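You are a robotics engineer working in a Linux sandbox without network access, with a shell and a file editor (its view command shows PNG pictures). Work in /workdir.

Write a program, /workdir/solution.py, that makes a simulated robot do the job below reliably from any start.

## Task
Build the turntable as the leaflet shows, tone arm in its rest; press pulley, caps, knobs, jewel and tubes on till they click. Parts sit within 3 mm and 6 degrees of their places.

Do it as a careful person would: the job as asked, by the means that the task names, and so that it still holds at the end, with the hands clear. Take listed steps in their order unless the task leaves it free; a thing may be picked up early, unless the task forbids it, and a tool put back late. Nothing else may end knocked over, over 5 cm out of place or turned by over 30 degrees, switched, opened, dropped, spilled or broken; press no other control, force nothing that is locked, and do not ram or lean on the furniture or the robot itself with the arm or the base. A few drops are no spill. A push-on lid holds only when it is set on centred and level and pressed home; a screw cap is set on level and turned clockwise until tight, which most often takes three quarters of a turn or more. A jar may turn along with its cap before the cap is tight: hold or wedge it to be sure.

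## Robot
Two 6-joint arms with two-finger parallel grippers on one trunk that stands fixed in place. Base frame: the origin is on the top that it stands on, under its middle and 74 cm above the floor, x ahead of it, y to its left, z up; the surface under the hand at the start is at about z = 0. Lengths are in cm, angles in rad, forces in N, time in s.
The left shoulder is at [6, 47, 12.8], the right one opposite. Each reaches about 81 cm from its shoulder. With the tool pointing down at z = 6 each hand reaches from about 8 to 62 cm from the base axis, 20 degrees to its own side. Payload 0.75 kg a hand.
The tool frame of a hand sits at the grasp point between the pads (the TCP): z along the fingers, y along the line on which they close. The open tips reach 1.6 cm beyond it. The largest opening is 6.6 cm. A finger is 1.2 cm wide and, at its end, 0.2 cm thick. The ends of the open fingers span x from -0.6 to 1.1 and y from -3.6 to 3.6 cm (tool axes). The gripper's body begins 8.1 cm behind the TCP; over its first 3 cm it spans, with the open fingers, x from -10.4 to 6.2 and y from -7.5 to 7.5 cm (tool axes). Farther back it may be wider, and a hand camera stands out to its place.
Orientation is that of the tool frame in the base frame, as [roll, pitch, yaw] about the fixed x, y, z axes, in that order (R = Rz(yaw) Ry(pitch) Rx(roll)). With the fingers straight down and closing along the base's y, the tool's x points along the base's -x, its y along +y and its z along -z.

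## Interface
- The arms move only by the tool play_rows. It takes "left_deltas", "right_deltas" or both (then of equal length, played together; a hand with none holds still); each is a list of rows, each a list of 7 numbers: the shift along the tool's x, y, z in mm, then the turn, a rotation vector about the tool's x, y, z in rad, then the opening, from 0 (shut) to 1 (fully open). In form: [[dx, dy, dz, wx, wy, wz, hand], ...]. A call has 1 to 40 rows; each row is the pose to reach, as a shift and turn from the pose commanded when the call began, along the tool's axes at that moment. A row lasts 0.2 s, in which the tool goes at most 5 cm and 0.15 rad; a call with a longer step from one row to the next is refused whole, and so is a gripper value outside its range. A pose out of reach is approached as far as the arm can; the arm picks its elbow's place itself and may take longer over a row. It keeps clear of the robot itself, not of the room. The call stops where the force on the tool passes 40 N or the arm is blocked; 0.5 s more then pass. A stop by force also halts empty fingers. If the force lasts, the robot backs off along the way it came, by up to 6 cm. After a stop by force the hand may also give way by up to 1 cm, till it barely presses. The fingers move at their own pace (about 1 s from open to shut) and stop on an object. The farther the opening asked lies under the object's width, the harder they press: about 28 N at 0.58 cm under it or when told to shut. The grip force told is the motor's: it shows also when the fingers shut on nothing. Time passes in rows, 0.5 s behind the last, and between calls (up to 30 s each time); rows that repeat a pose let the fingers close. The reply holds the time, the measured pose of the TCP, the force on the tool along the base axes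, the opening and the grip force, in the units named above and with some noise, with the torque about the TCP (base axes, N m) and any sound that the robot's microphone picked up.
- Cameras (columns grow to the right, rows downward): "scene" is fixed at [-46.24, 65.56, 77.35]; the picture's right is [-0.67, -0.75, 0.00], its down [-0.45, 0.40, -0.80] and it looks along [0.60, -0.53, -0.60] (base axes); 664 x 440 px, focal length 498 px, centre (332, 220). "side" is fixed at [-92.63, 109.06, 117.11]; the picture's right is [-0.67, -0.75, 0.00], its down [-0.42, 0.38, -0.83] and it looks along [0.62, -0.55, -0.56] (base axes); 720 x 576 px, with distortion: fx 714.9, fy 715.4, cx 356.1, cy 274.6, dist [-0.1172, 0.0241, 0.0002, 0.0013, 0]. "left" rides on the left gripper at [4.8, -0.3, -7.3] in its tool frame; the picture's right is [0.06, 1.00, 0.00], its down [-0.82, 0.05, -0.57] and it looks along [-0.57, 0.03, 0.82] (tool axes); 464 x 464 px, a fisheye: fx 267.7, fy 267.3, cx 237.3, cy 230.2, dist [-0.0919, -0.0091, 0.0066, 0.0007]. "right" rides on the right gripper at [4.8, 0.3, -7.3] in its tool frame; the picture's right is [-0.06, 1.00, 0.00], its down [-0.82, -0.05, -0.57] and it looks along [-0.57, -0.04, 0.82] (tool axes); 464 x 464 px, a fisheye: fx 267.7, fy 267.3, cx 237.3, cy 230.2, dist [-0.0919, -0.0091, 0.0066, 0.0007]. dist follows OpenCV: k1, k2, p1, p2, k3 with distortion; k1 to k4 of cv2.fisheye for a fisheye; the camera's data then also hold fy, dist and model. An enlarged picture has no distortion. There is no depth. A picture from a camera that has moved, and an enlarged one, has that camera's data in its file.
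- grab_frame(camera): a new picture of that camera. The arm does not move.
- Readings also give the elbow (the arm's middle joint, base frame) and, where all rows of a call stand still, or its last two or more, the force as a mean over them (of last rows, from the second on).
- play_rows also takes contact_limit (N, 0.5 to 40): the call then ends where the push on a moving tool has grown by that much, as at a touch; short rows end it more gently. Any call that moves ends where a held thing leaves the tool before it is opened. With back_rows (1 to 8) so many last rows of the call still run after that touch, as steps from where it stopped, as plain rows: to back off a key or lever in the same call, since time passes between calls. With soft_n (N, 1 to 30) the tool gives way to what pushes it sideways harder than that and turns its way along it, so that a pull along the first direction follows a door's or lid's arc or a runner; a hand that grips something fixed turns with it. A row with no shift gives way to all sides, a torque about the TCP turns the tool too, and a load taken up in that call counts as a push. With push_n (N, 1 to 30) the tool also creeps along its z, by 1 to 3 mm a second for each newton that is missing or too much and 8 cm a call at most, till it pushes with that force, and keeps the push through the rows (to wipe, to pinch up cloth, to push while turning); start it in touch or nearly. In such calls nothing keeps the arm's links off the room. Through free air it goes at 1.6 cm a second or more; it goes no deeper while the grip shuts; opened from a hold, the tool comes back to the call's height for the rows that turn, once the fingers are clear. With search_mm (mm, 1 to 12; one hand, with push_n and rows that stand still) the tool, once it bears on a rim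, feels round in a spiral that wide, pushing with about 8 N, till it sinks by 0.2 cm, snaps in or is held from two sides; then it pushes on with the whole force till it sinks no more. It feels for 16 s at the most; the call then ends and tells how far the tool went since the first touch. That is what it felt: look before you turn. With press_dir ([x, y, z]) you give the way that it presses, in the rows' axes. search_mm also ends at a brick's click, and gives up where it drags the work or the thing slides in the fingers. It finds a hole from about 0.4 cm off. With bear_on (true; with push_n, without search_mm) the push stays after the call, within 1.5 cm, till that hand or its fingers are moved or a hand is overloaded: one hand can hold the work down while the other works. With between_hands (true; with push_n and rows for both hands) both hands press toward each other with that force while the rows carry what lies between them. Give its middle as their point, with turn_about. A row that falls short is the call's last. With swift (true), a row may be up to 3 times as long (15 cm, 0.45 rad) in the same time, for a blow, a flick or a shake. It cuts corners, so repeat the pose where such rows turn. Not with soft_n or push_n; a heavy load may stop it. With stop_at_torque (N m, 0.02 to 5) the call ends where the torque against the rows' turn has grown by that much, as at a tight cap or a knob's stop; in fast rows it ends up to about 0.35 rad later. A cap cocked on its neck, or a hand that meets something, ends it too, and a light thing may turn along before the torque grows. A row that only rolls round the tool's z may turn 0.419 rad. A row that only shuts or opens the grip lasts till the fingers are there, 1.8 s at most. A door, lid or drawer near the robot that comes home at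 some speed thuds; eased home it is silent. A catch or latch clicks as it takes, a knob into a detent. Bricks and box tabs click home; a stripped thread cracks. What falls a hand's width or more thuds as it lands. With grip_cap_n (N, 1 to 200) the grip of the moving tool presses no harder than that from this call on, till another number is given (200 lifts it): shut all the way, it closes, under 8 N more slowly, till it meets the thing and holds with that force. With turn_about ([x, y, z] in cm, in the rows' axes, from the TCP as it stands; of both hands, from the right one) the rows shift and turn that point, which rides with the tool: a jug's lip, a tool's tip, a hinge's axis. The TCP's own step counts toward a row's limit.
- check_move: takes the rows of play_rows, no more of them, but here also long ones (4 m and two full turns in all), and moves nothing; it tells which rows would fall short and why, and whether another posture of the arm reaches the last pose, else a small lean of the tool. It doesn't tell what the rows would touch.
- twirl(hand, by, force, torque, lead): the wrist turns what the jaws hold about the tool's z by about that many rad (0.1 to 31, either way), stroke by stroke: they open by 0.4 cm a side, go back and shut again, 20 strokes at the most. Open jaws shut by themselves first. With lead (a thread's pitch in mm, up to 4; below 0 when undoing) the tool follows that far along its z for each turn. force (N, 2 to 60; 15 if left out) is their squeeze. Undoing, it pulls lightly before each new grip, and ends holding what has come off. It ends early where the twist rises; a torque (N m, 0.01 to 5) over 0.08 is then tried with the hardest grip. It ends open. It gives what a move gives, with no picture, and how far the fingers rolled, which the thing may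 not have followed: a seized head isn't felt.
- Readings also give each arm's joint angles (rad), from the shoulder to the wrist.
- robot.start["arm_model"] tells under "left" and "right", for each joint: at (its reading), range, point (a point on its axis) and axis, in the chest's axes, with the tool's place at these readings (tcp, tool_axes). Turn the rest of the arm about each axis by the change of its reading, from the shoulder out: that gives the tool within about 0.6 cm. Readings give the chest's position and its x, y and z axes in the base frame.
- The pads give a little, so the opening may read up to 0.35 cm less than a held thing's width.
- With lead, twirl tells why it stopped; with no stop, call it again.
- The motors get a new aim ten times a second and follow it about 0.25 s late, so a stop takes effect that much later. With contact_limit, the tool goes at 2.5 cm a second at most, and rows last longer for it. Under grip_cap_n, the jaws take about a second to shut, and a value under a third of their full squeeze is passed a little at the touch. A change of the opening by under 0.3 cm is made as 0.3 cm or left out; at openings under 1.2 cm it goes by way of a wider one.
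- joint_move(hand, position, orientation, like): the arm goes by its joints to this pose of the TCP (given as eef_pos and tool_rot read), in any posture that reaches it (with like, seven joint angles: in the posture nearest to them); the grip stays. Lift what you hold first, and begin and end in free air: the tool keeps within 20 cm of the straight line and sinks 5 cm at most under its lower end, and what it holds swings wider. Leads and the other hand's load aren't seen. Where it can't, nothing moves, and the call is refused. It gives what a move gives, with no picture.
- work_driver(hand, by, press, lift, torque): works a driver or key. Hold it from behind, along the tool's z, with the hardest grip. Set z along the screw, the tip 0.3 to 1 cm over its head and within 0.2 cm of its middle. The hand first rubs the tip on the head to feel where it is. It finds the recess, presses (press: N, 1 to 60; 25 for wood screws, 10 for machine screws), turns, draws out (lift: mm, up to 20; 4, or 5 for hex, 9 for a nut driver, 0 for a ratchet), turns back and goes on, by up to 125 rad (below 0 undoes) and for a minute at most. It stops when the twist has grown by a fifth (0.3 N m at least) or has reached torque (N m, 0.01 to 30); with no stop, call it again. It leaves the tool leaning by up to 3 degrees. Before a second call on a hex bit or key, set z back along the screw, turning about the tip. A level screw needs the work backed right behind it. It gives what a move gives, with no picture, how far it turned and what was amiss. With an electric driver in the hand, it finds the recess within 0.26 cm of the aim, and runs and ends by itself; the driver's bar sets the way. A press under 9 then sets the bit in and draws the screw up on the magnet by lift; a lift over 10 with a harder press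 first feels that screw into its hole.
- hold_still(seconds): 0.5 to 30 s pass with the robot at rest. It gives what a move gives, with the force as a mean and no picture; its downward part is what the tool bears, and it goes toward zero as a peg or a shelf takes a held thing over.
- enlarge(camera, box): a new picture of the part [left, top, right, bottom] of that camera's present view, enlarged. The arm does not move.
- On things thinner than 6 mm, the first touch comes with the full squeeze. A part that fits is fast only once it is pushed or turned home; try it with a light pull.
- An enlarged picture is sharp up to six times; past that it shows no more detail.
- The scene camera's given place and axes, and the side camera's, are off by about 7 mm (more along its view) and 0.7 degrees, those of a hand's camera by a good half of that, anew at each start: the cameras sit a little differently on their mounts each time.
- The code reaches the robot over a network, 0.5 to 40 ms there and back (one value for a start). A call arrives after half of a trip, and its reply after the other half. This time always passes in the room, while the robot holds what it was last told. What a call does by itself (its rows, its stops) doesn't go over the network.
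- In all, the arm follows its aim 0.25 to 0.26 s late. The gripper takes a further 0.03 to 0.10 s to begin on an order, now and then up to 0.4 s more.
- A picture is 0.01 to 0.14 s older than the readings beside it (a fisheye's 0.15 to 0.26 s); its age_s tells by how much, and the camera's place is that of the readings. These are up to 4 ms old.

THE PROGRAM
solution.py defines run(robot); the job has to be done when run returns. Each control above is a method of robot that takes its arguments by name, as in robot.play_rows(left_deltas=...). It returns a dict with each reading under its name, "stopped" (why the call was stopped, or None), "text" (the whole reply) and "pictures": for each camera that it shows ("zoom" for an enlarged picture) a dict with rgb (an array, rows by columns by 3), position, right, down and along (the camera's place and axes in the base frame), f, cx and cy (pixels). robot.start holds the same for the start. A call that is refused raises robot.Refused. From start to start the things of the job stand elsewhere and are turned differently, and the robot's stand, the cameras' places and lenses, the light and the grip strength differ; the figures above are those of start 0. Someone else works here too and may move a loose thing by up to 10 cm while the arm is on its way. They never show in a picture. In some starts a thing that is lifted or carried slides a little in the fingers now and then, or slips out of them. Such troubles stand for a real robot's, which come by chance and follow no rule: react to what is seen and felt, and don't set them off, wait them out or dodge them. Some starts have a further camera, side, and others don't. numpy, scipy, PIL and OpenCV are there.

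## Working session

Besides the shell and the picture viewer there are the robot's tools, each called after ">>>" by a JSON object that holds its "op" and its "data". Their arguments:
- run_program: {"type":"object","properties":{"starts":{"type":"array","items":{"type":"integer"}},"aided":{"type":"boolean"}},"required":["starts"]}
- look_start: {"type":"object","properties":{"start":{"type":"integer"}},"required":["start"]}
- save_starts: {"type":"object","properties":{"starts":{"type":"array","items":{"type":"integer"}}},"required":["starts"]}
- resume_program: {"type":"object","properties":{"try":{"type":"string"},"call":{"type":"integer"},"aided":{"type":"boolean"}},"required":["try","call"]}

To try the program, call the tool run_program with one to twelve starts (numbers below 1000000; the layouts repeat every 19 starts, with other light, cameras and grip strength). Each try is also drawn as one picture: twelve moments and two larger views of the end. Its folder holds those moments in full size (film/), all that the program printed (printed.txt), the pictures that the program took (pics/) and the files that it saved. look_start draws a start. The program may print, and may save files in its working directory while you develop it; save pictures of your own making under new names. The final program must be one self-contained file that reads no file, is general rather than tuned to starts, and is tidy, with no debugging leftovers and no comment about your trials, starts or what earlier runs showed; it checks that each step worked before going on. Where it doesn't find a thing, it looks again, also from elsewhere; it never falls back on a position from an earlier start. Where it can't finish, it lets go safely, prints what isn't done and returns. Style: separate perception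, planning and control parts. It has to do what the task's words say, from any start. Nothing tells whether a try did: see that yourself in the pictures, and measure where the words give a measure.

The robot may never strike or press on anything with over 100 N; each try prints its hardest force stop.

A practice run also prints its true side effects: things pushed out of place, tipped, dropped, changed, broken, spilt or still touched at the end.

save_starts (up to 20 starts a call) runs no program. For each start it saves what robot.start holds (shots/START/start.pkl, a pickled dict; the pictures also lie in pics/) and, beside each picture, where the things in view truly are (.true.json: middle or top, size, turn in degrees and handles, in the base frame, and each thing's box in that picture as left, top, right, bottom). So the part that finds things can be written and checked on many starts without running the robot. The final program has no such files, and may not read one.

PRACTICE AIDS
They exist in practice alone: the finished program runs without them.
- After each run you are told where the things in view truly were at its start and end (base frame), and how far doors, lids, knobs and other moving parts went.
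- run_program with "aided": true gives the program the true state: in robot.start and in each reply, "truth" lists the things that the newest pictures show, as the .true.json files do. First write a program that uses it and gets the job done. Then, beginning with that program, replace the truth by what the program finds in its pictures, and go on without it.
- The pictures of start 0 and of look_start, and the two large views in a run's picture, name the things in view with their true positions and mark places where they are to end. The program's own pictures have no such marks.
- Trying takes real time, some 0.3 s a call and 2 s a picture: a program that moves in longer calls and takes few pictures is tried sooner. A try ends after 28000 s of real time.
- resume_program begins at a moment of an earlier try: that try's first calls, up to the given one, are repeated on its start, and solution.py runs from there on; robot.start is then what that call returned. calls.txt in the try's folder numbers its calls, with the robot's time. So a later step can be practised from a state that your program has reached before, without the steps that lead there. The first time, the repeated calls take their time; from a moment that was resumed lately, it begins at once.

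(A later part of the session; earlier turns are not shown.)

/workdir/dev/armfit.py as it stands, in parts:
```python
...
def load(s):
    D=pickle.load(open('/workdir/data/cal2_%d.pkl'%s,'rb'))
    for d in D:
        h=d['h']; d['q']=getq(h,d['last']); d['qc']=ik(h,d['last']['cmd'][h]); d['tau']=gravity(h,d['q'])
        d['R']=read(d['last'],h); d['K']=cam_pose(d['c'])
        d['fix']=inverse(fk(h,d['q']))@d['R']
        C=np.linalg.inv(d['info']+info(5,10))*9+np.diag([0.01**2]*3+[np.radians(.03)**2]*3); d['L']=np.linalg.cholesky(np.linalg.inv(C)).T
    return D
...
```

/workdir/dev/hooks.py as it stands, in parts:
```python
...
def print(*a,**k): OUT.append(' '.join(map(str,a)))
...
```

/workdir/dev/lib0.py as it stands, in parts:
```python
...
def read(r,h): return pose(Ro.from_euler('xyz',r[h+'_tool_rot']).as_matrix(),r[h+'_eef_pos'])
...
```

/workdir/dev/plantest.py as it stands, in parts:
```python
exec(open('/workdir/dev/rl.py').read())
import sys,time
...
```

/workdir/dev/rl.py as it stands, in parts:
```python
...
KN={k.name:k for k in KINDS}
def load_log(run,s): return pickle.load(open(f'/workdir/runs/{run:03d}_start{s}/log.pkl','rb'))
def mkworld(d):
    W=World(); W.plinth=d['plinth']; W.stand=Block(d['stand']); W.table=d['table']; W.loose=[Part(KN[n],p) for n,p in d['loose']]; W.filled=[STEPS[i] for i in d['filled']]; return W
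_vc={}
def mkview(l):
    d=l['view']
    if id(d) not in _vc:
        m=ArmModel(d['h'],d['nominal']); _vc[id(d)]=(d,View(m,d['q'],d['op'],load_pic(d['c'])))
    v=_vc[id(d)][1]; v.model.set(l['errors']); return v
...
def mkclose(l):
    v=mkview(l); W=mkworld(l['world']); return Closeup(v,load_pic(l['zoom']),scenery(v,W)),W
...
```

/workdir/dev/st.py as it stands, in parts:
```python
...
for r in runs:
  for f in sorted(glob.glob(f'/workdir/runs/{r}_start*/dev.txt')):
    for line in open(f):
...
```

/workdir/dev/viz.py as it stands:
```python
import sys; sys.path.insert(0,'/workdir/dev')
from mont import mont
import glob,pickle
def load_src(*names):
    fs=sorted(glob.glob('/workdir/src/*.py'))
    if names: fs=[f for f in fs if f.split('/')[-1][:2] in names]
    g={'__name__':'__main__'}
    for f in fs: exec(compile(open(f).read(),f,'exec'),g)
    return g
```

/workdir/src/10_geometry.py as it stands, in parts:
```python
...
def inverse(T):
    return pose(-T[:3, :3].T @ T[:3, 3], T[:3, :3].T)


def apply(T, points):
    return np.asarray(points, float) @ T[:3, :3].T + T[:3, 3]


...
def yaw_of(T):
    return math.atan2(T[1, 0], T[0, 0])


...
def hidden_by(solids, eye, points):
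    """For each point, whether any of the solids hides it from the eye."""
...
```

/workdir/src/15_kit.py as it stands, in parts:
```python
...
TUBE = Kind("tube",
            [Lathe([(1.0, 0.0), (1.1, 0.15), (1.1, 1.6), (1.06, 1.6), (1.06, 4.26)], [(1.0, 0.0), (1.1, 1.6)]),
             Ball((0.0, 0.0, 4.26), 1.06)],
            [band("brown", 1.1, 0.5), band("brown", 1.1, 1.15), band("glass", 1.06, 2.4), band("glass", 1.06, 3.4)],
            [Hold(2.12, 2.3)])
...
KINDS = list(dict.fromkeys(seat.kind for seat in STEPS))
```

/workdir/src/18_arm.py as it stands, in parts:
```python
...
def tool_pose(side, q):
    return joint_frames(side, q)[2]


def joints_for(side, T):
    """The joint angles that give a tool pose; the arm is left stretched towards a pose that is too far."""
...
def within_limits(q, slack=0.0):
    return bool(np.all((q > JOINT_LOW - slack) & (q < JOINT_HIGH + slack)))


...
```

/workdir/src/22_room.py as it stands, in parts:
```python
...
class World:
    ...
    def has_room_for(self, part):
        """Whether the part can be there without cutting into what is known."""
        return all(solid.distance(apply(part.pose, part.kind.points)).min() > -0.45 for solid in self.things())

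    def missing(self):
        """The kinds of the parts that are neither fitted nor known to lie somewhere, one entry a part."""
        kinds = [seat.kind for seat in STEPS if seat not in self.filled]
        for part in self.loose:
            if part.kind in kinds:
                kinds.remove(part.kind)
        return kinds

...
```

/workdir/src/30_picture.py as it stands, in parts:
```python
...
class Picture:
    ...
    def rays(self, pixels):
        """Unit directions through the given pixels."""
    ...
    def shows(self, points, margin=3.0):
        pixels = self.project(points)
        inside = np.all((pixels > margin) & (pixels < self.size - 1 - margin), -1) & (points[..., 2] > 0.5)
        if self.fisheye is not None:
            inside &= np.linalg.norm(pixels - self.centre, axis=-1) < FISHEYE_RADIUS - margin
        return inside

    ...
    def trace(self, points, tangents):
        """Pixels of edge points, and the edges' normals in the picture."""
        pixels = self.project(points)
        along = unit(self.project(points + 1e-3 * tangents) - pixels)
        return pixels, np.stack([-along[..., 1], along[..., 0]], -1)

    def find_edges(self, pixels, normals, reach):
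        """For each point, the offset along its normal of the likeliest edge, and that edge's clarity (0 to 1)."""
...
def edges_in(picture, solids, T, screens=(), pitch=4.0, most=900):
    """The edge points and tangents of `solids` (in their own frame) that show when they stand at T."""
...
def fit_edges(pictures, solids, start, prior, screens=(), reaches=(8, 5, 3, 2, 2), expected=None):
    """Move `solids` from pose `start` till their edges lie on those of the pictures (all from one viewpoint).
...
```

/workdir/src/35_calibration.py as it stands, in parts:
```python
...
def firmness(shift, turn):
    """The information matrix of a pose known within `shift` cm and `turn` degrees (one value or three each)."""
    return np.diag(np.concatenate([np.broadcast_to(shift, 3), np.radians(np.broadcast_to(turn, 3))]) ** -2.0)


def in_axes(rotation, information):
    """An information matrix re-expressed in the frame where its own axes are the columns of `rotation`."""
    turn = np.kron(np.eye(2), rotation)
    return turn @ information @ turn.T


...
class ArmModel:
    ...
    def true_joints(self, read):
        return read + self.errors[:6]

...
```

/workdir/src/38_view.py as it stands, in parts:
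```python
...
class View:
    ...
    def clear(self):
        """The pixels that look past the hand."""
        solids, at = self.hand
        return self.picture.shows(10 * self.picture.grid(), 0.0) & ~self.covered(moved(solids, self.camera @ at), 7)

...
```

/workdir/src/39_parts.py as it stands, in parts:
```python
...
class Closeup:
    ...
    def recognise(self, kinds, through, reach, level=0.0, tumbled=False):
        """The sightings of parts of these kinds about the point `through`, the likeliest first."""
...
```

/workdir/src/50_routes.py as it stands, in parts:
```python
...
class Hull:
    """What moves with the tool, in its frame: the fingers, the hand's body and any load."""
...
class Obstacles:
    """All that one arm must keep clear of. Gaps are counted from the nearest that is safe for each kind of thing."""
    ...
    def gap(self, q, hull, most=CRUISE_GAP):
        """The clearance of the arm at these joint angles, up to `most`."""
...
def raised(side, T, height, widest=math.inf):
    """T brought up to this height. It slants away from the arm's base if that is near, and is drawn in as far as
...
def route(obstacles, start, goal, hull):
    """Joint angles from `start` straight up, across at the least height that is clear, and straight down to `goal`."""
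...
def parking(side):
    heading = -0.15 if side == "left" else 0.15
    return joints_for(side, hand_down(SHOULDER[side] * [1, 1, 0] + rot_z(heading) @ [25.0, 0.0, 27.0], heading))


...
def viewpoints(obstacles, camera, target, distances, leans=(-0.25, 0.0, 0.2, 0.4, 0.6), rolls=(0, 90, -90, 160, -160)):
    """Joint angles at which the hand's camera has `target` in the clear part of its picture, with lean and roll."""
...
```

```bash
cd /workdir && cat src/80_fitter* src/90_run*; cat dev/hooks.py dev/res.py dev/rl.py dev/build.sh
```

```text
# =============================================================================
# Control: taking the parts and fitting them
# =============================================================================

RECOGNISED = 0.42        # the score from which a part is believed to be where it was expected
HOME = 0.25              # a part that is nearer than this to its home is down
PUSHES = (6.0, 12.0, 17.0, 22.0, 26.0, 29.0, 32.0, 35.0, 38.0, 41.0)     # N; a push fit is tried with each in turn
FIRM = 32.0              # N, as measured; more than any push fit takes
AIM_OFFSETS = [(0, 0, 0)] * 3 + [(0.12, 0, 0), (-0.12, 0, 0), (0, 0.12, 0), (0, -0.12, 0)]


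class Fitter:
    """Brings the parts to their seats one at a time, and checks each step."""

    def __init__(self, rig, scout):
        self.rig, self.scout, self.world = rig, scout, rig.world
        self.move = None            # the move under way
        self.in_doubt = None        # a part that may no longer be where it was last known to be
        self.firm_presses = 0       # with which the part now due has been tried in vain

    def fit(self, seat):
        failures = collections.Counter()
        self.firm_presses = 0
        for _ in range(16):
            try:
                self.empty_hand()
                if seat in self.world.filled:
                    self.poke(seat, failures)
                else:
                    self.carry_out(self.choose(seat, failures))
                if self.world.is_done(seat) or self.firm_presses >= 3:
                    return
            except Trouble as trouble:
                print(f"{seat.kind.name}: {trouble}; trying again")
                failures[self.move and self.move.grip] += 1
        raise Defeat(f"the {seat.kind.name} could not be fitted")

    def choose(self, seat, failures):
        """The next move towards filling a seat. Missing parts are looked for first."""
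        if self.in_doubt is not None:
            self.scout.find_again(self.in_doubt.kind, self.in_doubt.centre)
            self.in_doubt = None
        if not any(part.kind is seat.kind for part in self.world.loose):
            self.scout.find_again(seat.kind, self.world.plinth[:3, 3])
        move = next_move(self.world, seat, self.rig.in_reach, failures)
        if move is None:
            missing = seat.kind in self.world.missing()
            raise Defeat(f"the {seat.kind.name} " + ("is not to be found" if missing else "cannot be reached"))
        return move

    def carry_out(self, move):
        self.move = move
        if self.pick(move):
            self.insert(move) if move.seat else self.put_down(move, move.place)
        self.move = None

    def empty_hand(self):
        """Leaves the hand empty and in free air, if a move has been broken off."""
        if self.move is None:
            return
        arm = self.rig.arms[self.move.grip.side]
        if arm.holds:
            self.put_down(self.move, self.move.pick)
        else:
            if arm.load:
                self.in_doubt = Part(arm.load.kind, arm.pose @ arm.load.pose)
            arm.set_jaws(self.move.grip.opening)
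            arm.reach(raised(arm.side, arm.pose, arm.pose[2, 3] + 4.0), free=False)
        self.move = None

    def pick(self, move):
        """Looks at the part from just above, and takes it if it lies as was planned for."""
        part, side, kind = move.part, move.grip.side, move.part.kind
        arm = self.rig.use(side)
        arm.jaws = move.grip.opening / FULL_OPENING
        rise = apply(part.pose, kind.points)[:, 2].max() - apply(move.pick, PINCH)[2] + 2.2
        self.rig.travel(side, joints_for(side, raised(side, move.pick, move.pick[2, 3] + rise)))
        view = self.rig.look(side)
        closeup = Closeup(view, view.picture, self.scout.in_view(view, part))
        sighting = closeup.refine(closeup.try_out(kind, part.pose[:3, :3], part.centre, part.level, 1.5)[1])
        self.world.loose.remove(part)
        self.in_doubt = part
        if sighting.score < RECOGNISED:
            return False
        held = inverse(move.pick) @ part.pose
        goal = sighting.part.pose @ inverse(held)
        gap = self.rig.obstacles(side).gap(joints_for(side, goal), Hull(arm.opening))
        if np.linalg.norm(sighting.part.centre - part.centre) > 1.0 or gap < 0.1:
            self.world.loose.append(sighting.part)
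            self.in_doubt = None
            return False
        move.pick = goal
        arm.reach(*[raised(side, goal, goal[2, 3] + height) for height in (rise - 1.0, 1.0, 0.0)], speed=1.5)
        arm.settle(goal, 0.12, 0.1)
        if arm.pose[2, 3] > goal[2, 3] + 0.4:
            raise Trouble("the fingers came down on something")
        actual = inverse(arm.pose) @ sighting.part.pose
        arm.grasp(Part(kind, shifted(actual, (held - actual)[:3, 3] * [0, 1, 0])), move.grip.hold.width)
        self.in_doubt = None
        return True

    def look_at_load(self, arm):
        """Learns how the part sits in the fingers. Returns the view."""
        view = self.rig.look(arm.side)
        held, fit = sight_held(view, arm.load)
        if fit.support > 0.25:
            arm.load.pose = held
        return view

    def put_down(self, move, tool):
        """Sets the held part down where it would rest with the tool at this pose."""
        arm, kind = self.rig.arms[move.grip.side], move.part.kind
        level = Part(kind, tool @ inverse(move.grip.tool(kind))).level
        self.rig.travel(arm.side, joints_for(arm.side, shifted(tool, 1.5 * UP)))
        self.look_at_load(arm)
        part = Part(kind, settled(kind, tool @ arm.load.pose))
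        part.pose = resting(kind, part.pose[:3, :3], np.array([*part.centre[:2], level]))
        way = Approach(part.pose, arm.load, arm.pose)
        arm.reach(way.tool(0.5), speed=0.8)
        for depth in (0.0, 0.15):
            if way.height(arm.pose) > 0.03:
                arm.reach(way.tool(-depth), speed=0.4, free=False)
        self.world.loose.append(Part(kind, way.home))
        self.let_go(arm)

    def let_go(self, arm):
        """Opens the fingers and draws them up clear of the part."""
        top = apply(arm.pose @ arm.load.pose, arm.load.kind.points)[:, 2].max()
        arm.set_jaws(min(arm.load_width + 0.8, FULL_OPENING))
        arm.reach(raised(arm.side, arm.pose, arm.pose[2, 3] + top - apply(arm.pose, PINCH)[2] + 2.5), free=False)

    def insert(self, move):
        arm, seat = self.rig.arms[move.grip.side], move.seat
        depth = seat.mouth - seat.height
        hover = raised(arm.side, move.place, move.place[2, 3] + depth + 1.2)
        self.rig.travel(arm.side, joints_for(arm.side, hover))
        self.rig.listen()
        self.firm_presses = 0
        for offset in AIM_OFFSETS:
            plinth = self.sight_plinth_at(self.look_at_load(arm), seat)
            way = Approach(shifted(plinth @ seat.pose, offset), arm.load, arm.pose)
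            arm.reach(way.tool(depth + 0.4), speed=0.8)
            arm.settle(way.tool(depth + 0.4), 0.06, 0.2)
            if self.slide_down(arm, way, depth, HOME + 0.2 * seat.clicks):
                break
            arm.relax()
            arm.reach(raised(arm.side, arm.pose, hover[2, 3]), hover, speed=1.0, free=False)
        else:
            raise Trouble("it does not go onto its seat")
        pushes = PUSHES[1:5] if seat.kind is TUBE else PUSHES[:3] if seat.clicks else (4.0,)
        self.press_home(arm, way.tool(0.0), way.held[:3, 3], pushes)
        self.world.filled.append(seat)
        self.let_go(arm)
        self.check_fitted(seat, self.rig.look(arm.side))

    def sight_plinth_at(self, view, seat):
        """The plinth's pose as it shows about a seat."""
        arm = self.rig.arms[view.side]
        screens = [view.hand, (arm.load.solids if arm.load else [], inverse(arm.model.camera))]
        plinth, fit = sight_seat(view, self.world.turntable(), self.world.plinth, seat, screens)
        if fit.support < 0.3 or np.linalg.norm((plinth @ seat.pose - self.world.plinth @ seat.pose)[:2, 3]) > 1.3:
            arm.reach(raised(arm.side, arm.pose, 26.0))
            self.scout.check_plinth(self.rig.look(arm.side), screens)
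            raise Trouble("the plinth is not where it was")
        return plinth

    def slide_down(self, arm, way, depth, near):
        """Lowers the part step by step, and jiggles it if it sticks once it has entered.
        Returns whether it came `near` its home."""
        stuck = 0
        while (height := way.height(arm.pose)) > near:
            entered = height < depth - 0.35
            if stuck > (3 if entered else 1):
                return False
            if stuck:
                arm.press(way.tool(height - 0.1), way.foot(arm.pose), 2.0 + 2.0 * stuck, wiggle=1.5 * entered)
            else:
                step = min(height, 1.2 if entered else height - depth + 0.55)
                arm.reach(way.tool(height - step), speed=0.8 if entered else 0.25, free=False)
            if np.linalg.norm((way.foot(arm.pose) - way.home[:3, 3])[:2]) > 0.6:
                return False
            gained = height - way.height(arm.pose)
            stuck = 0 if gained > (0.25 if stuck else step - 0.25) else stuck + 1
        return True

    def press_home(self, arm, tool, point, pushes):
        """Pushes down at a point of the tool's frame, harder and harder till there is a click, the tool sinks
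        past where it should end, or the push is firm. Returns whether it came to a firm push."""
        try:
            for push in pushes:
                sunk = tool[2, 3] - arm.pose[2, 3]
                if self.rig.clicked or sunk > 0.6 or (push > 20.0 and arm.force > FIRM):
                    break
                arm.press(shifted(tool, -sunk * UP), apply(arm.pose, point), push)
        except Trouble:
            if arm.aim_known:
                raise
            return True
        firm = arm.force > FIRM
        arm.relax()
        return firm

    def poke(self, seat, failures):
        """Presses a fitted part home with the shut fingertips."""
        part = Part(seat.kind, self.world.plinth @ seat.pose)
        choice = Planner(self.world, part, self.rig.in_reach, failures).best_poke()
        if choice is None:
            raise Defeat(f"the {seat.kind.name} cannot be pressed on")
        poke, poised = choice
        failures[poke] += 1
        arm = self.rig.use(poke.side)
        arm.jaws = 0.0
        self.rig.travel(arm.side, joints_for(arm.side, raised(arm.side, poised, poised[2, 3] + 1.0)))
        poised = self.sight_plinth_at(self.rig.look(arm.side), seat) @ inverse(self.world.plinth) @ poised
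        arm.reach(poised, speed=0.6)
        arm.settle(poised, 0.06, 0.15)
        touching = shifted(poised, -poke.POISE * UP)
        arm.reach(touching, speed=0.3, free=False)
        firm = self.press_home(arm, touching, np.array([TIP_X, 0.0, TIP_Z]), PUSHES)
        arm.reach(raised(arm.side, arm.pose, poised[2, 3] + 2.0), speed=1.0, free=False)
        self.check_fitted(seat)
        self.firm_presses += firm

    def check_fitted(self, seat, view=None):
        """Makes sure that a part is home: by its click, or else by sight, in case of doubt from several sides.
        If it is not, it counts as loose again."""
        if seat.clicks and self.rig.clicked:
            self.world.clicked.append(seat)
            return
        home, found = Part(seat.kind, self.world.plinth @ seat.pose), None
        for view, picture in itertools.chain([(view, view.picture)] if view else [], self.scout.close_looks(home)):
            step = sight_fitted(view, picture, self.world, seat)
            if step is not None and step[2] < 0.55 and np.linalg.norm(step[3:]) < min(0.1, 0.6 / seat.kind.extent):
                return
            found = found if step is None else step
        self.world.vacate(seat)
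        if found is None:
            self.in_doubt = home
        else:
            self.world.loose.append(Part(seat.kind, nudged(home.pose, found)))
        raise Trouble("it is not in its place")

    def stand_down(self):
        """Sets down whatever is still held, and parks the working arm."""
        for _ in range(3):
            try:
                self.empty_hand()
                return self.rig.use(None)
            except Trouble as trouble:
                print(f"While clearing the hands: {trouble}")


def run(robot):
    world = World()
    rig = Rig(robot, world)
    scout = Scout(rig)
    fitter = Fitter(rig, scout)
    try:
        rig.begin()
        scout.survey()
        for seat in STEPS:
            fitter.fit(seat)
    except (Trouble, Defeat) as trouble:
        print(f"Stopped: {trouble}.")
    fitter.stand_down()
    undone = [seat.kind.name + " (on, but not heard to click)" * (seat in world.filled)
              for seat in STEPS if not world.is_done(seat)]
    print("Not done: " + ", ".join(undone) if undone else "The turntable is built.")


# ---- development hooks (never in the final program)
import pickle, time, traceback, base64, zlib
LOG=[]; CALLS=[]; DEV={}; RESUME=None
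OUT=[]
def print(*a,**k): OUT.append(' '.join(map(str,a)))
def say(*a): print(*[np.round(x,2).tolist() if isinstance(x,(np.ndarray,float,np.floating)) else x for x in a])
def pack(c):
    c=dict(c); c['png']=cv2.imencode('.png',np.asarray(c.pop('rgb'))[...,::-1])[1]; return c
def hook(owner,name):
    def deco(f):
        old=owner[name] if isinstance(owner,dict) else getattr(owner,name)
        new=lambda *a,**k: f(old,*a,**k)
        owner.__setitem__(name,new) if isinstance(owner,dict) else setattr(owner,name,new)
    return deco
@hook(Picture,'__init__')
def _(old,self,data): old(self,data); self.data=data
def vdump(view):
    if not hasattr(view,'dump'): view.dump=dict(h=view.side,q=view.read,op=view.opening,c=pack(view.picture.data),nominal=view.model.nominal_camera)
    return dict(view=view.dump,errors=view.model.errors.copy())
def wdump(w): return dict(plinth=w.plinth,stand=w.stand.corners,table=w.table,loose=[(p.kind.name,p.pose.copy()) for p in w.loose],filled=[STEPS.index(s) for s in w.filled])
def log(what,view=None,**k): LOG.append(dict(what=what,n=len(CALLS),step=DEV.get('step'),world=wdump(DEV['rig'].world),**(vdump(view) if view else {}),**k))
class Counting:
    def __init__(self,robot): self._r=robot
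    def __getattr__(self,name):
        f=getattr(self._r,name)
        if name in('start','Refused') or not callable(f): return f
        def g(**k):
            c=dict(name=name,step=DEV.get('step'),phase=DEV.get('phase')); CALLS.append(c); r=f(**k)
            if name in('play_rows','joint_move'):
                c.update({x:r.get(x) for x in('time_s','stopped','heard')})
                if r['stopped'] or r.get('heard') not in(None,'snap'): say('   !',len(CALLS),c['phase'],(r['stopped'] or '')[:90],r.get('heard'))
                if 'short' in r['text']: say('   ! short',len(CALLS),c['phase'],r['text'][max(0,r['text'].index('short')-80):][:200].replace('\n',' | '))
            if name=='check_move': c['text']=r['text']
            return r
        return g
@hook(Arm,'jump')
def _(old,self,q):
    if self.aim is not None: say('   jump',self.side,len(CALLS),np.degrees(self.aim-self.read))
    old(self,q)
@hook(Rig,'__init__')
def _(old,self,robot,world): DEV['rig']=self; old(self,robot,world)
@hook(Arm,'note')
def _(old,self,r):
    old(self,r); s=self.side
    if CALLS: CALLS[-1].update(side=s,aim=None if self.aim is None else self.aim.copy(),read=self.read,op=self.opening,F=r[s+'_contact_force'],T=r[s+'_wrist_torque'],grip=r[s+'_grip_force'])
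@hook(Rig,'look')
def _(old,self,side):
    v=old(self,side); a=self.arms[side]; log('look',v,phase=DEV.get('phase'),load=a.load and (a.load.kind.name,a.load.pose.copy())); return v
@hook(Rig,'zoom')
def _(old,self,view,point,radius):
    p=old(self,view,point,radius); log('zoom',view,zoom=pack(p.data),point=point,radius=radius); return p
def phased(cls,name):
    @hook(cls,name)
    def _(old,*a,**k):
        was=DEV.get('phase'); DEV['phase']=name
        try: return old(*a,**k)
        finally: DEV['phase']=was
for n in('pick','put_down','insert','poke','slide_down','press_home','check_fitted','empty_hand','let_go'): phased(Fitter,n)
for n in('search','calibrate','search_deck'): phased(Scout,n)
def snapshot(f):
    r=f.rig; return dict(world=wdump(r.world),working=r.working,arms={s:dict(nominal=a.model.nominal_camera,errors=a.model.errors.copy(),aim=a.aim.copy(),jaws=a.jaws,trim=a.trim.copy(),known=a.aim_known) for s,a in r.arms.items()})
@hook(Fitter,'fit')
def _(old,self,seat):
    i=DEV['step']=STEPS.index(seat)
    if self.world.is_done(seat): return
    if i>=DEV.get('until',99): raise Defeat('dev stop')
    log('step',state=snapshot(self)); say(i,seat.kind.name,'call',len(CALLS)); return old(self,seat)
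@hook(Fitter,'choose')
def _(old,self,*a):
    t=time.process_time(); m=old(self,*a); say(' move',m.part.kind.name if m.part.kind is not STEPS[DEV['step']].kind else '',m.grip.side,m.grip.hold.spin,m.grip.tilt,'up' if m.part.pose[2,2]>.7 else 'DOWN' if m.part.pose[2,2]<-.7 else 'ly','seat' if m.seat else 'relay',m.part.centre,'cost',m.cost,'cpu',round(time.process_time()-t)); log('move',kind=m.part.kind.name,pose=m.part.pose.copy(),pick=m.pick,place=m.place); return m
@hook(Closeup,'refine')
def _(old,self,part):
    s=old(self,part)
    if DEV.get('phase')=='pick': say(' hover',s.score,s.part.centre)
    return s
@hook(globals(),'sight_held')
def _(old,view,load):
    g,f=old(view,load); d=difference(g,load.pose); say(' held',f.support,d[:3],np.degrees(d[3:]).round(0)); return g,f
@hook(globals(),'fit_edges')
def _(old,*a,**k): f=old(*a,**k); DEV.setdefault('fits',[]).append(f.support); del DEV['fits'][:-9]; return f
@hook(globals(),'showing_through')
def _(old,*a): DEV['thru']=r=old(*a); return r
@hook(globals(),'sight_fitted')
def _(old,view,pic,world,seat):
    d=old(view,pic,world,seat); n=len(np.arange(0.0, seat.mouth - seat.height + 0.4, 0.8)); say(' after',max(DEV['fits'][-n:]),DEV['thru'],*(('NONE',) if d is None else (d[:3],np.degrees(d[3:]).round(0)))); return d
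@hook(Fitter,'slide_down')
def _(old,self,arm,way,*a):
    k=len(CALLS); off=lambda q: way.foot(tool_pose(arm.side,arm.model.true_joints(q)))-way.home[:3,3]
    try: return old(self,arm,way,*a)
    finally: say(' down',off(CALLS[k-1]['read']),[round(float(off(c['read'])[2]),2) for c in CALLS[k:] if 'read' in c],off(arm.read)[:2]); DEV['way']=way
@hook(Fitter,'press_home')
def _(old,self,arm,tool,point,pushes):
    k=len(CALLS); off=lambda q: apply(tool_pose(arm.side,arm.model.true_joints(q)),point)-apply(tool,point)
    try: return old(self,arm,tool,point,pushes)
    finally: say(' press',*[' '.join([','.join(str(int(x)) for x in c['F']),'('+','.join(str(int(round(100*x))) for x in off(c['read']))+')',c['heard'] or '']) for c in CALLS[k-1:] if 'read' in c],'CLICK' if self.rig.clicked else '')
@hook(Planner,'best_poke')
def _(old,self):
    r=old(self); say(' poke',r and r[0]); return r
for nm in('survey','find_again','search_deck'):
  @hook(Scout,nm)
  def _(old,self,*a,nm=nm,**k):
    n=len(CALLS); m=[x.name for x in self.world.missing()]; r=old(self,*a,**k); say(' search',nm,m if len(m)<5 else len(m),'->',[x.name for x in self.world.missing()],'calls',len(CALLS)-n); return r
@hook(Scout,'believe')
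def _(old,self,S):
    r=old(self,S)
    if DEV.get('step') is not None: say('  believe',r,*[f'{s.part.kind.name} {s.part.pose[2,2]:.0f} {s.part.centre.round(1).tolist()} e{s.edges:.2f} c{s.colours:.2f} g{s.ground:.2f}={s.score:.2f};' for s in sorted(S,key=lambda s:-s.score)[:3]])
    return r
@hook(Arm,'play')
def _(old,self,aims):
    try: old(self,aims)
    finally: CALLS[-1]['aim2']=self.aim.copy()
@hook(globals(),'run')
def _(old,robot):
    try:
        if RESUME:
            S=pickle.loads(zlib.decompress(base64.b64decode(RESUME))); KN={k.name:k for k in KINDS}; CALLS.extend(dict(name='old',step=None) for _ in range(S['n']))
            def begin(rig):
                W,d=rig.world,S['world']; W.plinth=d['plinth']; W.stand=Block(d['stand']); W.table=d['table']; W.loose=[Part(KN[n],p) for n,p in d['loose']]; W.filled=[STEPS[i] for i in d['filled']]; W.clicked=[s for s in W.filled if STEPS.index(s) not in S.get('unclicked',())]; rig.working=S['working']
                for s,a in rig.arms.items():
                    d=S['arms'][s]; a.model.nominal_camera=d['nominal']; a.model.set(d['errors']); a.aim,a.jaws,a.trim,a.aim_known=d['aim'],d['jaws'],d['trim'],d['known']
            robot.start.setdefault('pictures',{})
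            for s in SIDES: robot.start['pictures'].setdefault(s,dict(position=[0,0,0],right=[1,0,0],down=[0,1,0],along=[0,0,1]))
            Rig.begin=begin; Scout.survey=lambda self: self.last_view.update({s:self.rig.look(s) for s in SIDES})
        old(Counting(robot))
    except Exception: print(traceback.format_exc()[-900:])
    log('end'); pickle.dump(LOG,open('log.pkl','wb')); pickle.dump(CALLS,open('calls.pkl','wb'))
    open('dev.txt','w').write('\n'.join(OUT)+'\n'); import sys; sys.stdout.write(OUT[-1][:150])
# res.py run start step [until] [call=N] : builds solution.py that resumes at the beginning of that step,
# or (call=N) at the look numbered N within it with the world as logged then; prints the call number
import sys,pickle,base64,zlib,os
opt=dict(a.split('=') for a in sys.argv if '=' in a); A=[int(a) for a in sys.argv[1:] if '=' not in a]
run,s,step=A[:3]; D=f'/workdir/runs/{run:03d}_start{s}/'; L=pickle.load(open(D+'log.pkl','rb'))
l=[l for l in L if l['what']=='step' and l['step']==step][0]; S=dict(l['state'],n=l['n'])
if 'call' in opt:
    n=S['n']=int(opt['call']); C=pickle.load(open(D+'calls.pkl','rb'))[:n]; S['world']=[l for l in L if l['n']<=n][-1]['world']; S['unclicked']=[step]
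    for c in C[l['n']:]:
        if 'aim2' in c: S['arms'][c['side']].update(aim=c['aim2'],jaws=c['op']/6.6); S['working']=c['side']
open('/tmp/resume.py','w').write("RESUME=%r\n"%base64.b64encode(zlib.compress(pickle.dumps(S))).decode()+(f"DEV['until']={A[3]}\n" if len(A)>3 else ''))
os.system('/workdir/dev/build.sh dev/hooks.py /tmp/resume.py '+opt.get('extra','')); print(f'{run:03d}_start{s}',S['n'])
exec(open('/workdir/dev/sv.py').read())
KN={k.name:k for k in KINDS}
def load_log(run,s): return pickle.load(open(f'/workdir/runs/{run:03d}_start{s}/log.pkl','rb'))
def mkworld(d):
    W=World(); W.plinth=d['plinth']; W.stand=Block(d['stand']); W.table=d['table']; W.loose=[Part(KN[n],p) for n,p in d['loose']]; W.filled=[STEPS[i] for i in d['filled']]; return W
_vc={}
def mkview(l):
    d=l['view']
    if id(d) not in _vc:
        m=ArmModel(d['h'],d['nominal']); _vc[id(d)]=(d,View(m,d['q'],d['op'],load_pic(d['c'])))
    v=_vc[id(d)][1]; v.model.set(l['errors']); return v
def scenery(v,W,without=None):
    o=SIDES[v.side=='left']; return W.furniture()+BASE_PLATES+W.things(without)+whole_arm(o,parking(o))+arm_links(v.side,v.model.true_joints(v.read))[:2]
def mkclose(l):
    v=mkview(l); W=mkworld(l['world']); return Closeup(v,load_pic(l['zoom']),scenery(v,W)),W
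def tdist(s,name,c):
    L=[np.array(t['centre'])-c for t in truths.load(s%19) if name in t['name']]
    return min(L,key=np.linalg.norm) if L else None
#!/bin/bash
# build.sh [extra files...] : concatenates src (and extras) into solution.py
cd /workdir; cat src/*.py "$@" > solution.py; python3 -c "import ast;ast.parse(open('solution.py').read())"
```

```bash
cd /workdir && cat dev/sv.py dev/truths.py dev/ed.py; ls dev; ls runs | tr '\n' ' '; df -h /workdir | tail -1
```

```text
exec(open('/workdir/dev/ba.py').read())
import json,truths
def load_views(s,run='010'):
    V=pickle.load(open(f'/workdir/runs/{run}_start{s}/log.pkl','rb')); st=pickle.load(open(f'/workdir/shots/{s}/start.pkl','rb'))
    M={h:ArmModel(h,inverse(read_pose(st,h))@camera_pose(st['pictures'][h])) for h in SIDES}
    views=[View(M[v['h']],v['q'],v['op'],load_pic(v['c'])) for v in V]
    for v,w in zip(views,V): v.other=w['other']
    return M,views
def calibrated(s):
    M,V=load_views(s); E,P=pickle.load(open('/workdir/data/cal010.pkl','rb'))[s]
    for h in SIDES: M[h].set(E[h])
    return M,V,P
import json,glob,sys
def load(s):
    T={}
    for f in sorted(glob.glob(f'shots/{s}/pics/*.true.json')):
        for t in json.load(open(f))['things']:
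            T.setdefault((t['name'],tuple(t['centre'])),t)
    return list(T.values())
if __name__=='__main__':
  for s in map(int,sys.argv[1:]):
    print('---',s)
    for t in load(s):
        print(' ',t['name'].ljust(18),t['centre'],t['size'],t['yaw'],t['tilt'],{k:v for k,v in t.items() if k not in('name','centre','size','yaw','tilt','box','foot_top_z')} or '')
def sub(path, a, b):
    path='/workdir/'+path; s=open(path).read(); assert s.count(a)==1,(path,a[:60],s.count(a)); open(path,'w').write(s.replace(a,b))
def between(path, a, b, new):
    "replace from the start of a up to (not including) b; b None = end of file"
    path='/workdir/'+path; s=open(path).read(); assert s.count(a)==1,(path,a[:60],s.count(a)); i=s.index(a); j=len(s) if b is None else s.index(b,i); open(path,'w').write(s[:i]+new+s[j:])
aim.py
armfit.py
ba.py
build.sh
calls.py
caltest.py
cm.py
ed.py
hooks.py
lib0.py
model0.py
mont.py
paints.py
partfit.py
plantest.py
rectest.py
res.py
rl.py
st.py
sv.py
truths.py
viz.py
002_start1 003_start1 004_start1 005_start1 005_start14 005_start18 005_start3 006_start1 007_start1 007_start14 008_start1 009_start1 010_start0 010_start1 010_start14 010_start18 010_start3 010_start7 011_start2 011_start4 011_start5 011_start6 012_start1 013_start1 013_start2 013_start5 013_start6 014_start5 015_start0 015_start1 015_start3 015_start4 015_start5 015_start6 015_start7 015_start8 016_start5 017_start10 017_start11 017_start12 017_start2 017_start3 017_start5 017_start7 017_start9 018_start10 019_start13 019_start14 019_start15 019_start16 019_start17 019_start18 019_start5 019_start9 020_start5 021_start5 022_start5 023_start5 024_start5 025_start5 026_start5 /dev/vda        252G  4.0G   78G   5% /
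```

```bash
cd /workdir && cat > dev/recdata.py <<'EOF'
# recdata.py part : features of sightings in all logged survey zooms -> data/rec{part}.pkl
import sys,glob
part_no=int(sys.argv[1]); sys.argv=sys.argv[:1]
exec(open('/workdir/dev/rl.py').read())
cv2.setNumThreads(1)
def feats(c,s):
    kind=s.part.kind; T=inverse(c.camera)@s.part.pose
    T=fit_edges([c.picture],kind.solids,T,in_axes(inverse(c.camera)[:3,:3],firmness((0.6,0.6,0.15),(0.7,0.7,8.0))),c.screens,(3,2)).pose
    pts,tan=edges_in(c.picture,kind.solids,T,c.screens)
    if len(pts)<6: return None
    px,nr=c.picture.trace(apply(T,pts),tan@T[:3,:3].T); off,cl=c.picture.find_edges(px,nr,2)
    eye=inverse(T)[:3,3]; R=T[:3,:3]
    sil=np.zeros(len(pts),bool)
    for sg in(-1,1):
        far=eye+200*c.picture.rays(px+sg*3*nr)@R
        sil|=~hidden_by(kind.solids,eye,far)
    whole=len(edges_in(c.picture,kind.solids,T)[0])
    return dict(e=(cl*np.exp(-(off/1.2)**2)).astype(np.float32),sil=sil,inpic=c.picture.shows(apply(T,kind.points)).mean()*len(pts)/max(whole,1))
OUT=[]
dirs=[d for r in('015','017','019') for d in sorted(glob.glob(f'runs/{r}_start*'))][part_no::2]
for d in dirs:
    run,s=int(d[5:8]),int(d.split('start')[1])
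    try: L=load_log(run,s)
    except Exception: continue
    Z=[l for l in L if l['what']=='zoom' and l['step'] is None]
    for l in Z:
        c,W=mkclose(l); r=l['radius']-2.5
        kinds=[k for k in KINDS if k.extent<2.2*r+2.5]
        S=c.recognise(kinds,l['point'],min(r+1,5.0))
        rows=[]
        for x in S[:5]:
            f=feats(c,x)
            if f: rows.append(dict(kind=x.part.kind.name,centre=x.part.centre,pose=x.part.pose,edges=x.edges,colours=x.colours,ground=x.ground,room=W.has_room_for(x.part),**f))
        OUT.append(dict(run=run,s=s,n=l['n'],rows=rows,point=l['point'],final=[q for q in L if q['step'] is None or q['what']=='step' and q['step']==0][-1]['world']['loose']))
    _vc.clear(); print(d,len(Z),flush=True); pickle.dump(OUT,open(f'data/rec{part_no}.pkl','wb'))
EOF
export OMP_NUM_THREADS=1 OPENBLAS_NUM_THREADS=1
(python3 dev/recdata.py 0 > /tmp/rec0.txt 2>&1 &) ; (python3 dev/recdata.py 1 > /tmp/rec1.txt 2>&1 &) ; sleep 150; cat /tmp/rec0.txt /tmp/rec1.txt; head -c 600 dev/ba.py
```

```text
runs/015_start0 20
runs/015_start3 22
runs/015_start5 20
runs/015_start7 22
runs/017_start10 24
runs/017_start12 20
runs/017_start3 28
runs/017_start7 22
runs/019_start13 23
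runs/019_start15 26
runs/015_start1 20
runs/015_start4 20
runs/015_start6 20
runs/015_start8 20
runs/017_start11 21
runs/017_start2 22
runs/017_start5 21
runs/017_start9 21
runs/019_start14 21
runs/019_start16 22
runs/019_start18 20
exec(open('/workdir/dev/viz.py').read()); globals().update(load_src()); exec(open('/workdir/dev/model0.py').read())
import lib0
np.set_printoptions(precision=3,suppress=True,linewidth=200)
def bundle(make,p,views,poses,priors,free=None,reaches=(6,4,3,2,2),psig=0.1,verbose=True):
    """views: dict(pic,key,arg,screens,pre). model in camera = pre@poses[key]"""
    p=dict(p); p0=dict(p); free=list(p) if free is None else free; keys=list(poses); n=len(free); N=n+6*len(keys); poses=dict(poses); start=dict(poses)
    for reach in reaches:
        H=np.zeros((N,N)); g=np.zeros(N); rows=[]; cache={}
 
```

```bash
cd /workdir && tail -5 runs/019_start16/dev.txt; cat > /tmp/t1.py <<'EOF'
exec(open('/workdir/dev/rl.py').read())
L=load_log(19,16); C=pickle.load(open('runs/019_start16/calls.pkl','rb'))
looks=[l for l in L if l['what']=='look']
for l in looks[-4:]:
    v=mkview(l); q=v.model.true_joints(v.read); print(l['n'],v.side,np.degrees(q).round(0),tool_pose(v.side,q)[:3,3], l['world']['table'])
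W=mkworld(L[-1]['world']); print(W.stand.corners.round(1), W.table)
print([ (c['name'],c.get('side')) for c in C[-8:]])
l=looks[-1]; v=mkview(l); q=v.model.true_joints(v.read)
O=Obstacles(v.side,W); print('gap here',O.gap(q,Hull(6.6)), route(O,q,parking(v.side),Hull(6.6)) is not None)
EOF
python3 /tmp/t1.py
```

```text
Stopped: no clear way for the right arm.
Not done: motor, motor pulley, idler wheel, thrust bearing, drive drum, idler cap, lamp jewel, knob, knob, knob, capacitor, tube, tube, tube, platter, spindle cap, arm rest, arm pillar, tone arm, counterweight
95 right [  50.   27.   31.    0.  110. -160.] [37.12  -9.837 33.048] ((-4.0, np.float64(74.5)), (np.float64(-72.5), 68.0))
98 right [ 73. -24. 100.  -1.  81. 163.] [ 15.266 -18.275  31.443] ((-4.0, np.float64(74.5)), (np.float64(-72.5), 68.0))
101 left [-60.  10.  66.   1.  82. -92.] [30.178  6.056 30.62 ] ((-4.0, np.float64(74.5)), (np.float64(-72.5), 68.0))
104 left [-75.   1.  76.  -0.  80. 160.] [17.436  5.151 31.15 ] ((-4.0, np.float64(74.5)), (np.float64(-72.5), 68.0))
[[ 51.  -26.1   0. ]
 [ 51.  -26.1   0.5]
 [ 65.9 -27.2  26.3]
 [ 70.5 -27.5   0. ]
 [ 54.   16.1   0. ]
 [ 54.   16.1   0.5]
 [ 68.8  15.1  26.3]
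 [ 73.4  14.8   0. ]] ((-4.0, np.float64(74.5)), (np.float64(-72.5), 68.0))
[('play_rows', 'left'), ('grab_frame', None), ('play_rows', 'left'), ('play_rows', 'left'), ('grab_frame', None), ('play_rows', 'left'), ('play_rows', 'left'), ('play_rows', 'right')]
gap here 2.0 True
```

```bash
cd /workdir && cat > /tmp/t1.py <<'EOF'
exec(open('/workdir/dev/rl.py').read())
L=load_log(19,16); W=mkworld(L[-1]['world']); rng=np.random.default_rng(0)
cam=[mkview(l) for l in L if l['what']=='look' and l['view']['h']=='right'][0].model.camera
O=Obstacles('right',W); n=0
for k in range(25):
    t=np.array([rng.uniform(2,66),rng.uniform(-70,20),1.0])
    Q=list(viewpoints(O,cam,t,(40.,28.)))
    for q,lean,roll in [Q[i] for i in rng.permutation(len(Q))[:4]]:
        n+=1
        if route(O,parking('right'),q,Hull(6.6)) is None: print(t,lean,roll,np.degrees(q).round(0),tool_pose('right',q)[:3,3],[ (within_limits(joints_for('right',raised('right',tool_pose('right',q),h)),0.1)) for h in (27,31,35)], np.degrees(joints_for('right',raised('right',tool_pose('right',q),27))).round(0))
print(n)
EOF
python3 /tmp/t1.py; cat /tmp/rec0.txt /tmp/rec1.txt | wc -l
```

```text
95
24
```

```bash
cd /workdir && cat > /tmp/t1.py <<'EOF'
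exec(open('/workdir/dev/rl.py').read())
L=load_log(19,16); W=mkworld(L[-1]['world']); rng=np.random.default_rng(0)
print([k.name for k in W.missing()],[t['centre'] for t in truths.load(16) if 'rest' in t['name']])
cam=[mkview(l) for l in L if l['what']=='look' and l['view']['h']=='right'][0].model.camera
O=Obstacles('right',W); n=0
for t in ([2,-20,1],[4,0,1],[2,-60,1],[10,-10,1],[60,-50,1],[50,10,1]):
    t=np.array(t,float)
    Q=list(viewpoints(O,cam,t,(40.,28.)))
    for q,lean,roll in Q:
        n+=1
        if route(O,parking('right'),q,Hull(6.6)) is None: print(t,lean,roll,np.degrees(q).round(0),tool_pose('right',q)[:3,3],[ (within_limits(joints_for('right',raised('right',tool_pose('right',q),h)),0.1)) for h in (27,31,35)], np.degrees(joints_for('right',raised('right',tool_pose('right',q),27))).round(0))
print(n)
EOF
python3 /tmp/t1.py; cat /tmp/rec0.txt /tmp/rec1.txt | wc -l
```

```text
['arm rest'] [[33.9, -55.1, 2.9]]
[  2. -60.   1.] 0.0 -90 [-112.  -37.  102.    0.  115.  -95.] [  0.802 -59.896  33.198] [True, True, True] [-112.  -37.  102.    0.  115.  -95.]
[  2. -60.   1.] 0.0 160 [-105.  -36.  101.   -0.  115.  163.] [  2.312 -61.162  33.198] [True, True, True] [-105.  -36.  101.   -0.  115.  163.]
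[  2. -60.   1.] 0.0 -160 [-108.  -35.  101.    0.  115. -161.] [  1.492 -61.09   33.198] [True, True, True] [-108.  -35.  101.   -0.  115. -161.]
[  2. -60.   1.] 0.0 160 [-107.  -45.  129.   -0.   96.  160.] [  2.222 -59.384  21.331] [True, True, True] [-107.  -43.  117.    0.  106.  160.]
137
24
```

```bash
cd /workdir && cat /tmp/rec0.txt /tmp/rec1.txt | wc -l; cat > /tmp/t2.py <<'EOF'
exec(open('/workdir/dev/rl.py').read())
D=pickle.load(open('data/rec0.pkl','rb'))+pickle.load(open('data/rec1.pkl','rb'))
TR={}
def true(d,r):
    s=d['s']%19
    if r['kind']=='tube':
        return any(n=='tube' and np.linalg.norm(apply(p,TUBE.centre)-r['centre'])<0.8 and p[:3,2]@r['pose'][:3,2]>0.9 for n,p in d['final'])
    if s not in TR: TR[s]=truths.load(s)
    ok=any((r['kind'] in t['name'] and (r['kind']!='motor' or t['name']=='motor')) and np.linalg.norm((np.array(t['centre'])-r['centre'])[:2])<1.6 for t in TR[s])
    if ok and KN[r['kind']].turns:
        t=[t for t in TR[s] if r['kind'] in t['name']][0]; r['dy']=(np.degrees(yaw_of(r['pose']))-t['yaw']+45)%90-45
        ok=abs(r['dy'])<12
    return ok
for d in D:
    for r in d['rows']: r['true']=true(d,r)
def evaluate(name,f,ths):
    best=[]
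    for d in D:
        R=[r for r in d['rows'] if r['room']]
        if R: r=max(R,key=f); best.append((f(r),r,d))
    tp=sorted([b for b in best if b[1]['true']],key=lambda b:b[0]); fp=sorted([b for b in best if not b[1]['true']],key=lambda b:-b[0])
    print(name,len(tp),len(fp),[(t,sum(b[0]<t for b in tp),sum(b[0]>t for b in fp)) for t in ths])
    return tp,fp
def sc(w,floor=0):
    def f(r):
        wt=np.where(r['sil'],1,w); e=(r['e']*wt).sum()/wt.sum()*min(1,r['inpic']/0.6)
        c=max(r['colours'],floor) if r['kind'] in('thrust bearing','counterweight','arm pillar','motor') else r['colours']
        return e**.5*c**.3*r['ground']**.2
    return f
ths=(.4,.45,.5,.52,.55,.6)
evaluate('old',lambda r:r['edges']**.5*r['colours']**.3*r['ground']**.2,ths)
for w in(1,.5,.3,.1): tp,fp=evaluate(w,sc(w),ths)
tp,fp=evaluate('floor',sc(.3,.25),ths)
for b in tp[:14]+fp[:16]: r,d=b[1:]; print(round(b[0],2),r['true'],d['run'],d['s'],d['n'],r['kind'],r['centre'].round(1),'sil %.2f in %.2f c %.2f g %.2f inpic %.2f'%(r['e'][r['sil']].mean(),r['e'][~r['sil']].mean(),r['colours'],r['ground'],r['inpic']),r.get('dy'))
EOF
python3 /tmp/t2.py 2>&1 | grep -v Warn
```

```text
24
old 447 72 [(0.4, 1, np.int64(51)), (0.45, 4, np.int64(49)), (0.5, 13, np.int64(49)), (0.52, 20, np.int64(49)), (0.55, 38, np.int64(49)), (0.6, 92, np.int64(49))]
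1 448 71 [(0.4, np.int64(2), np.int64(51)), (0.45, np.int64(4), np.int64(49)), (0.5, np.int64(13), np.int64(49)), (0.52, np.int64(20), np.int64(49)), (0.55, np.int64(38), np.int64(49)), (0.6, np.int64(90), np.int64(49))]
0.5 448 71 [(0.4, np.int64(0), np.int64(51)), (0.45, np.int64(4), np.int64(49)), (0.5, np.int64(10), np.int64(49)), (0.52, np.int64(19), np.int64(49)), (0.55, np.int64(35), np.int64(49)), (0.6, np.int64(90), np.int64(49))]
0.3 448 71 [(0.4, np.int64(0), np.int64(51)), (0.45, np.int64(3), np.int64(49)), (0.5, np.int64(10), np.int64(49)), (0.52, np.int64(16), np.int64(49)), (0.55, np.int64(38), np.int64(49)), (0.6, np.int64(91), np.int64(47))]
0.1 448 71 [(0.4, np.int64(0), np.int64(52)), (0.45, np.int64(3), np.int64(50)), (0.5, np.int64(12), np.int64(49)), (0.52, np.int64(18), np.int64(49)), (0.55, np.int64(36), np.int64(49)), (0.6, np.int64(97), np.int64(47))]
floor 448 71 [(0.4, np.int64(0), np.int64(51)), (0.45, np.int64(3), np.int64(49)), (0.5, np.int64(10), np.int64(49)), (0.52, np.int64(16), np.int64(49)), (0.55, np.int64(38), np.int64(49)), (0.6, np.int64(91), np.int64(47))]
0.42 True 19 16 48 tube [ 18.2 -35.    1.1] sil 0.25 in 0.05 c 0.66 g 0.82 inpic 1.00 None
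0.42 True 15 3 34 arm rest [ 36.3 -10.5   2.9] sil 0.52 in 0.31 c 0.23 g 0.76 inpic 1.00 -6.405020782042357
0.44 True 17 10 46 arm rest [19.8  3.6  2.9] sil 0.50 in 0.37 c 0.27 g 0.77 inpic 1.00 -0.42932961528805436
0.45 True 17 7 64 arm rest [17.4 -2.5  2.9] sil 0.33 in 0.30 c 0.52 g 0.80 inpic 1.00 0.10935134359101539
0.48 True 19 17 50 counterweight [ 19.9 -40.4   0.6] sil 0.36 in 0.50 c 0.46 g 0.92 inpic 1.00 None
0.48 True 19 14 49 drive drum [28.5 34.7  1.2] sil 0.30 in 0.32 c 0.78 g 0.74 inpic 0.66 None
0.49 True 17 2 53 arm rest [ 34.  -53.2   2.9] sil 0.29 in 0.29 c 0.82 g 0.79 inpic 1.00 0.6018969810184842
0.49 True 15 7 63 arm rest [17.4 -2.6  2.9] sil 0.39 in 0.40 c 0.53 g 0.79 inpic 1.00 0.023572986965007203
0.5 True 19 9 37 tube [ 39.2 -18.    1.1] sil 0.28 in 0.47 c 0.83 g 0.94 inpic 1.00 None
0.5 True 17 10 55 motor [11.5 17.1  2.3] sil 0.28 in 0.41 c 0.79 g 0.92 inpic 1.00 None
0.5 True 19 16 76 arm rest [ 32.8 -55.3   2.9] sil 0.36 in 0.28 c 0.65 g 0.90 inpic 1.00 -0.07175107474327547
0.5 True 15 1 46 tube [ 29.4 -24.3   1.1] sil 0.32 in 0.41 c 0.70 g 0.92 inpic 1.00 None
0.51 True 15 0 37 tube [ 35.9 -19.3   1.1] sil 0.28 in 0.52 c 0.79 g 0.98 inpic 1.00 None
0.51 True 19 9 58 arm rest [ 47.1 -32.    2.9] sil 0.43 in 0.22 c 0.60 g 0.83 inpic 1.00 0.08826635726545362
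0.85 False 15 3 53 knob [  8.6 -31.6   0.9] sil 0.76 in 0.68 c 0.96 g 0.99 inpic 1.00 None
0.83 False 19 17 38 knob [ 34.1 -25.7   0.8] sil 0.69 in 0.76 c 0.98 g 0.98 inpic 1.00 None
0.83 False 15 7 38 knob [ 43.7 -14.4   0.8] sil 0.75 in 0.75 c 0.93 g 0.92 inpic 1.00 None
0.82 False 17 11 46 knob [ 47.2 -37.    0.9] sil 0.71 in 0.67 c 0.95 g 0.95 inpic 1.00 None
0.82 False 17 7 38 knob [ 43.7 -14.4   0.8] sil 0.73 in 0.78 c 0.88 g 0.94 inpic 1.00 None
0.82 False 15 0 35 knob [18.6 -9.7  0.8] sil 0.74 in 0.70 c 0.87 g 0.97 inpic 1.00 None
0.81 False 19 14 57 knob [ 44.5 -37.    0.8] sil 0.69 in 0.77 c 0.92 g 0.95 inpic 1.00 None
0.81 False 15 4 35 knob [ 18.5 -14.5   0.8] sil 0.67 in 0.70 c 0.96 g 1.00 inpic 1.00 None
0.81 False 19 16 59 knob [  4.6 -17.5   0.8] sil 0.74 in 0.72 c 0.91 g 0.88 inpic 1.00 None
0.81 False 15 1 43 knob [ 32.1 -44.8   0.8] sil 0.74 in 0.73 c 0.95 g 0.80 inpic 1.00 None
0.81 False 17 12 47 knob [ 36.3 -23.3   0.9] sil 0.66 in 0.67 c 0.99 g 0.98 inpic 1.00 None
0.8 False 19 17 35 knob [ 19.6 -18.1   0.8] sil 0.64 in 0.74 c 0.96 g 0.99 inpic 1.00 None
0.79 False 19 15 50 knob [ 52.1 -45.8   0.8] sil 0.69 in 0.65 c 0.89 g 0.96 inpic 1.00 None
0.79 False 19 18 40 knob [ 22.1 -31.6   0.8] sil 0.64 in 0.63 c 0.97 g 1.00 inpic 1.00 None
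0.79 False 19 5 38 knob [ 51.1 -28.5   0.9] sil 0.65 in 0.60 c 0.95 g 0.99 inpic 1.00 None
0.79 False 15 1 52 knob [ 18.2 -49.6   0.7] sil 0.69 in 0.74 c 0.94 g 0.81 inpic 1.00 None
```

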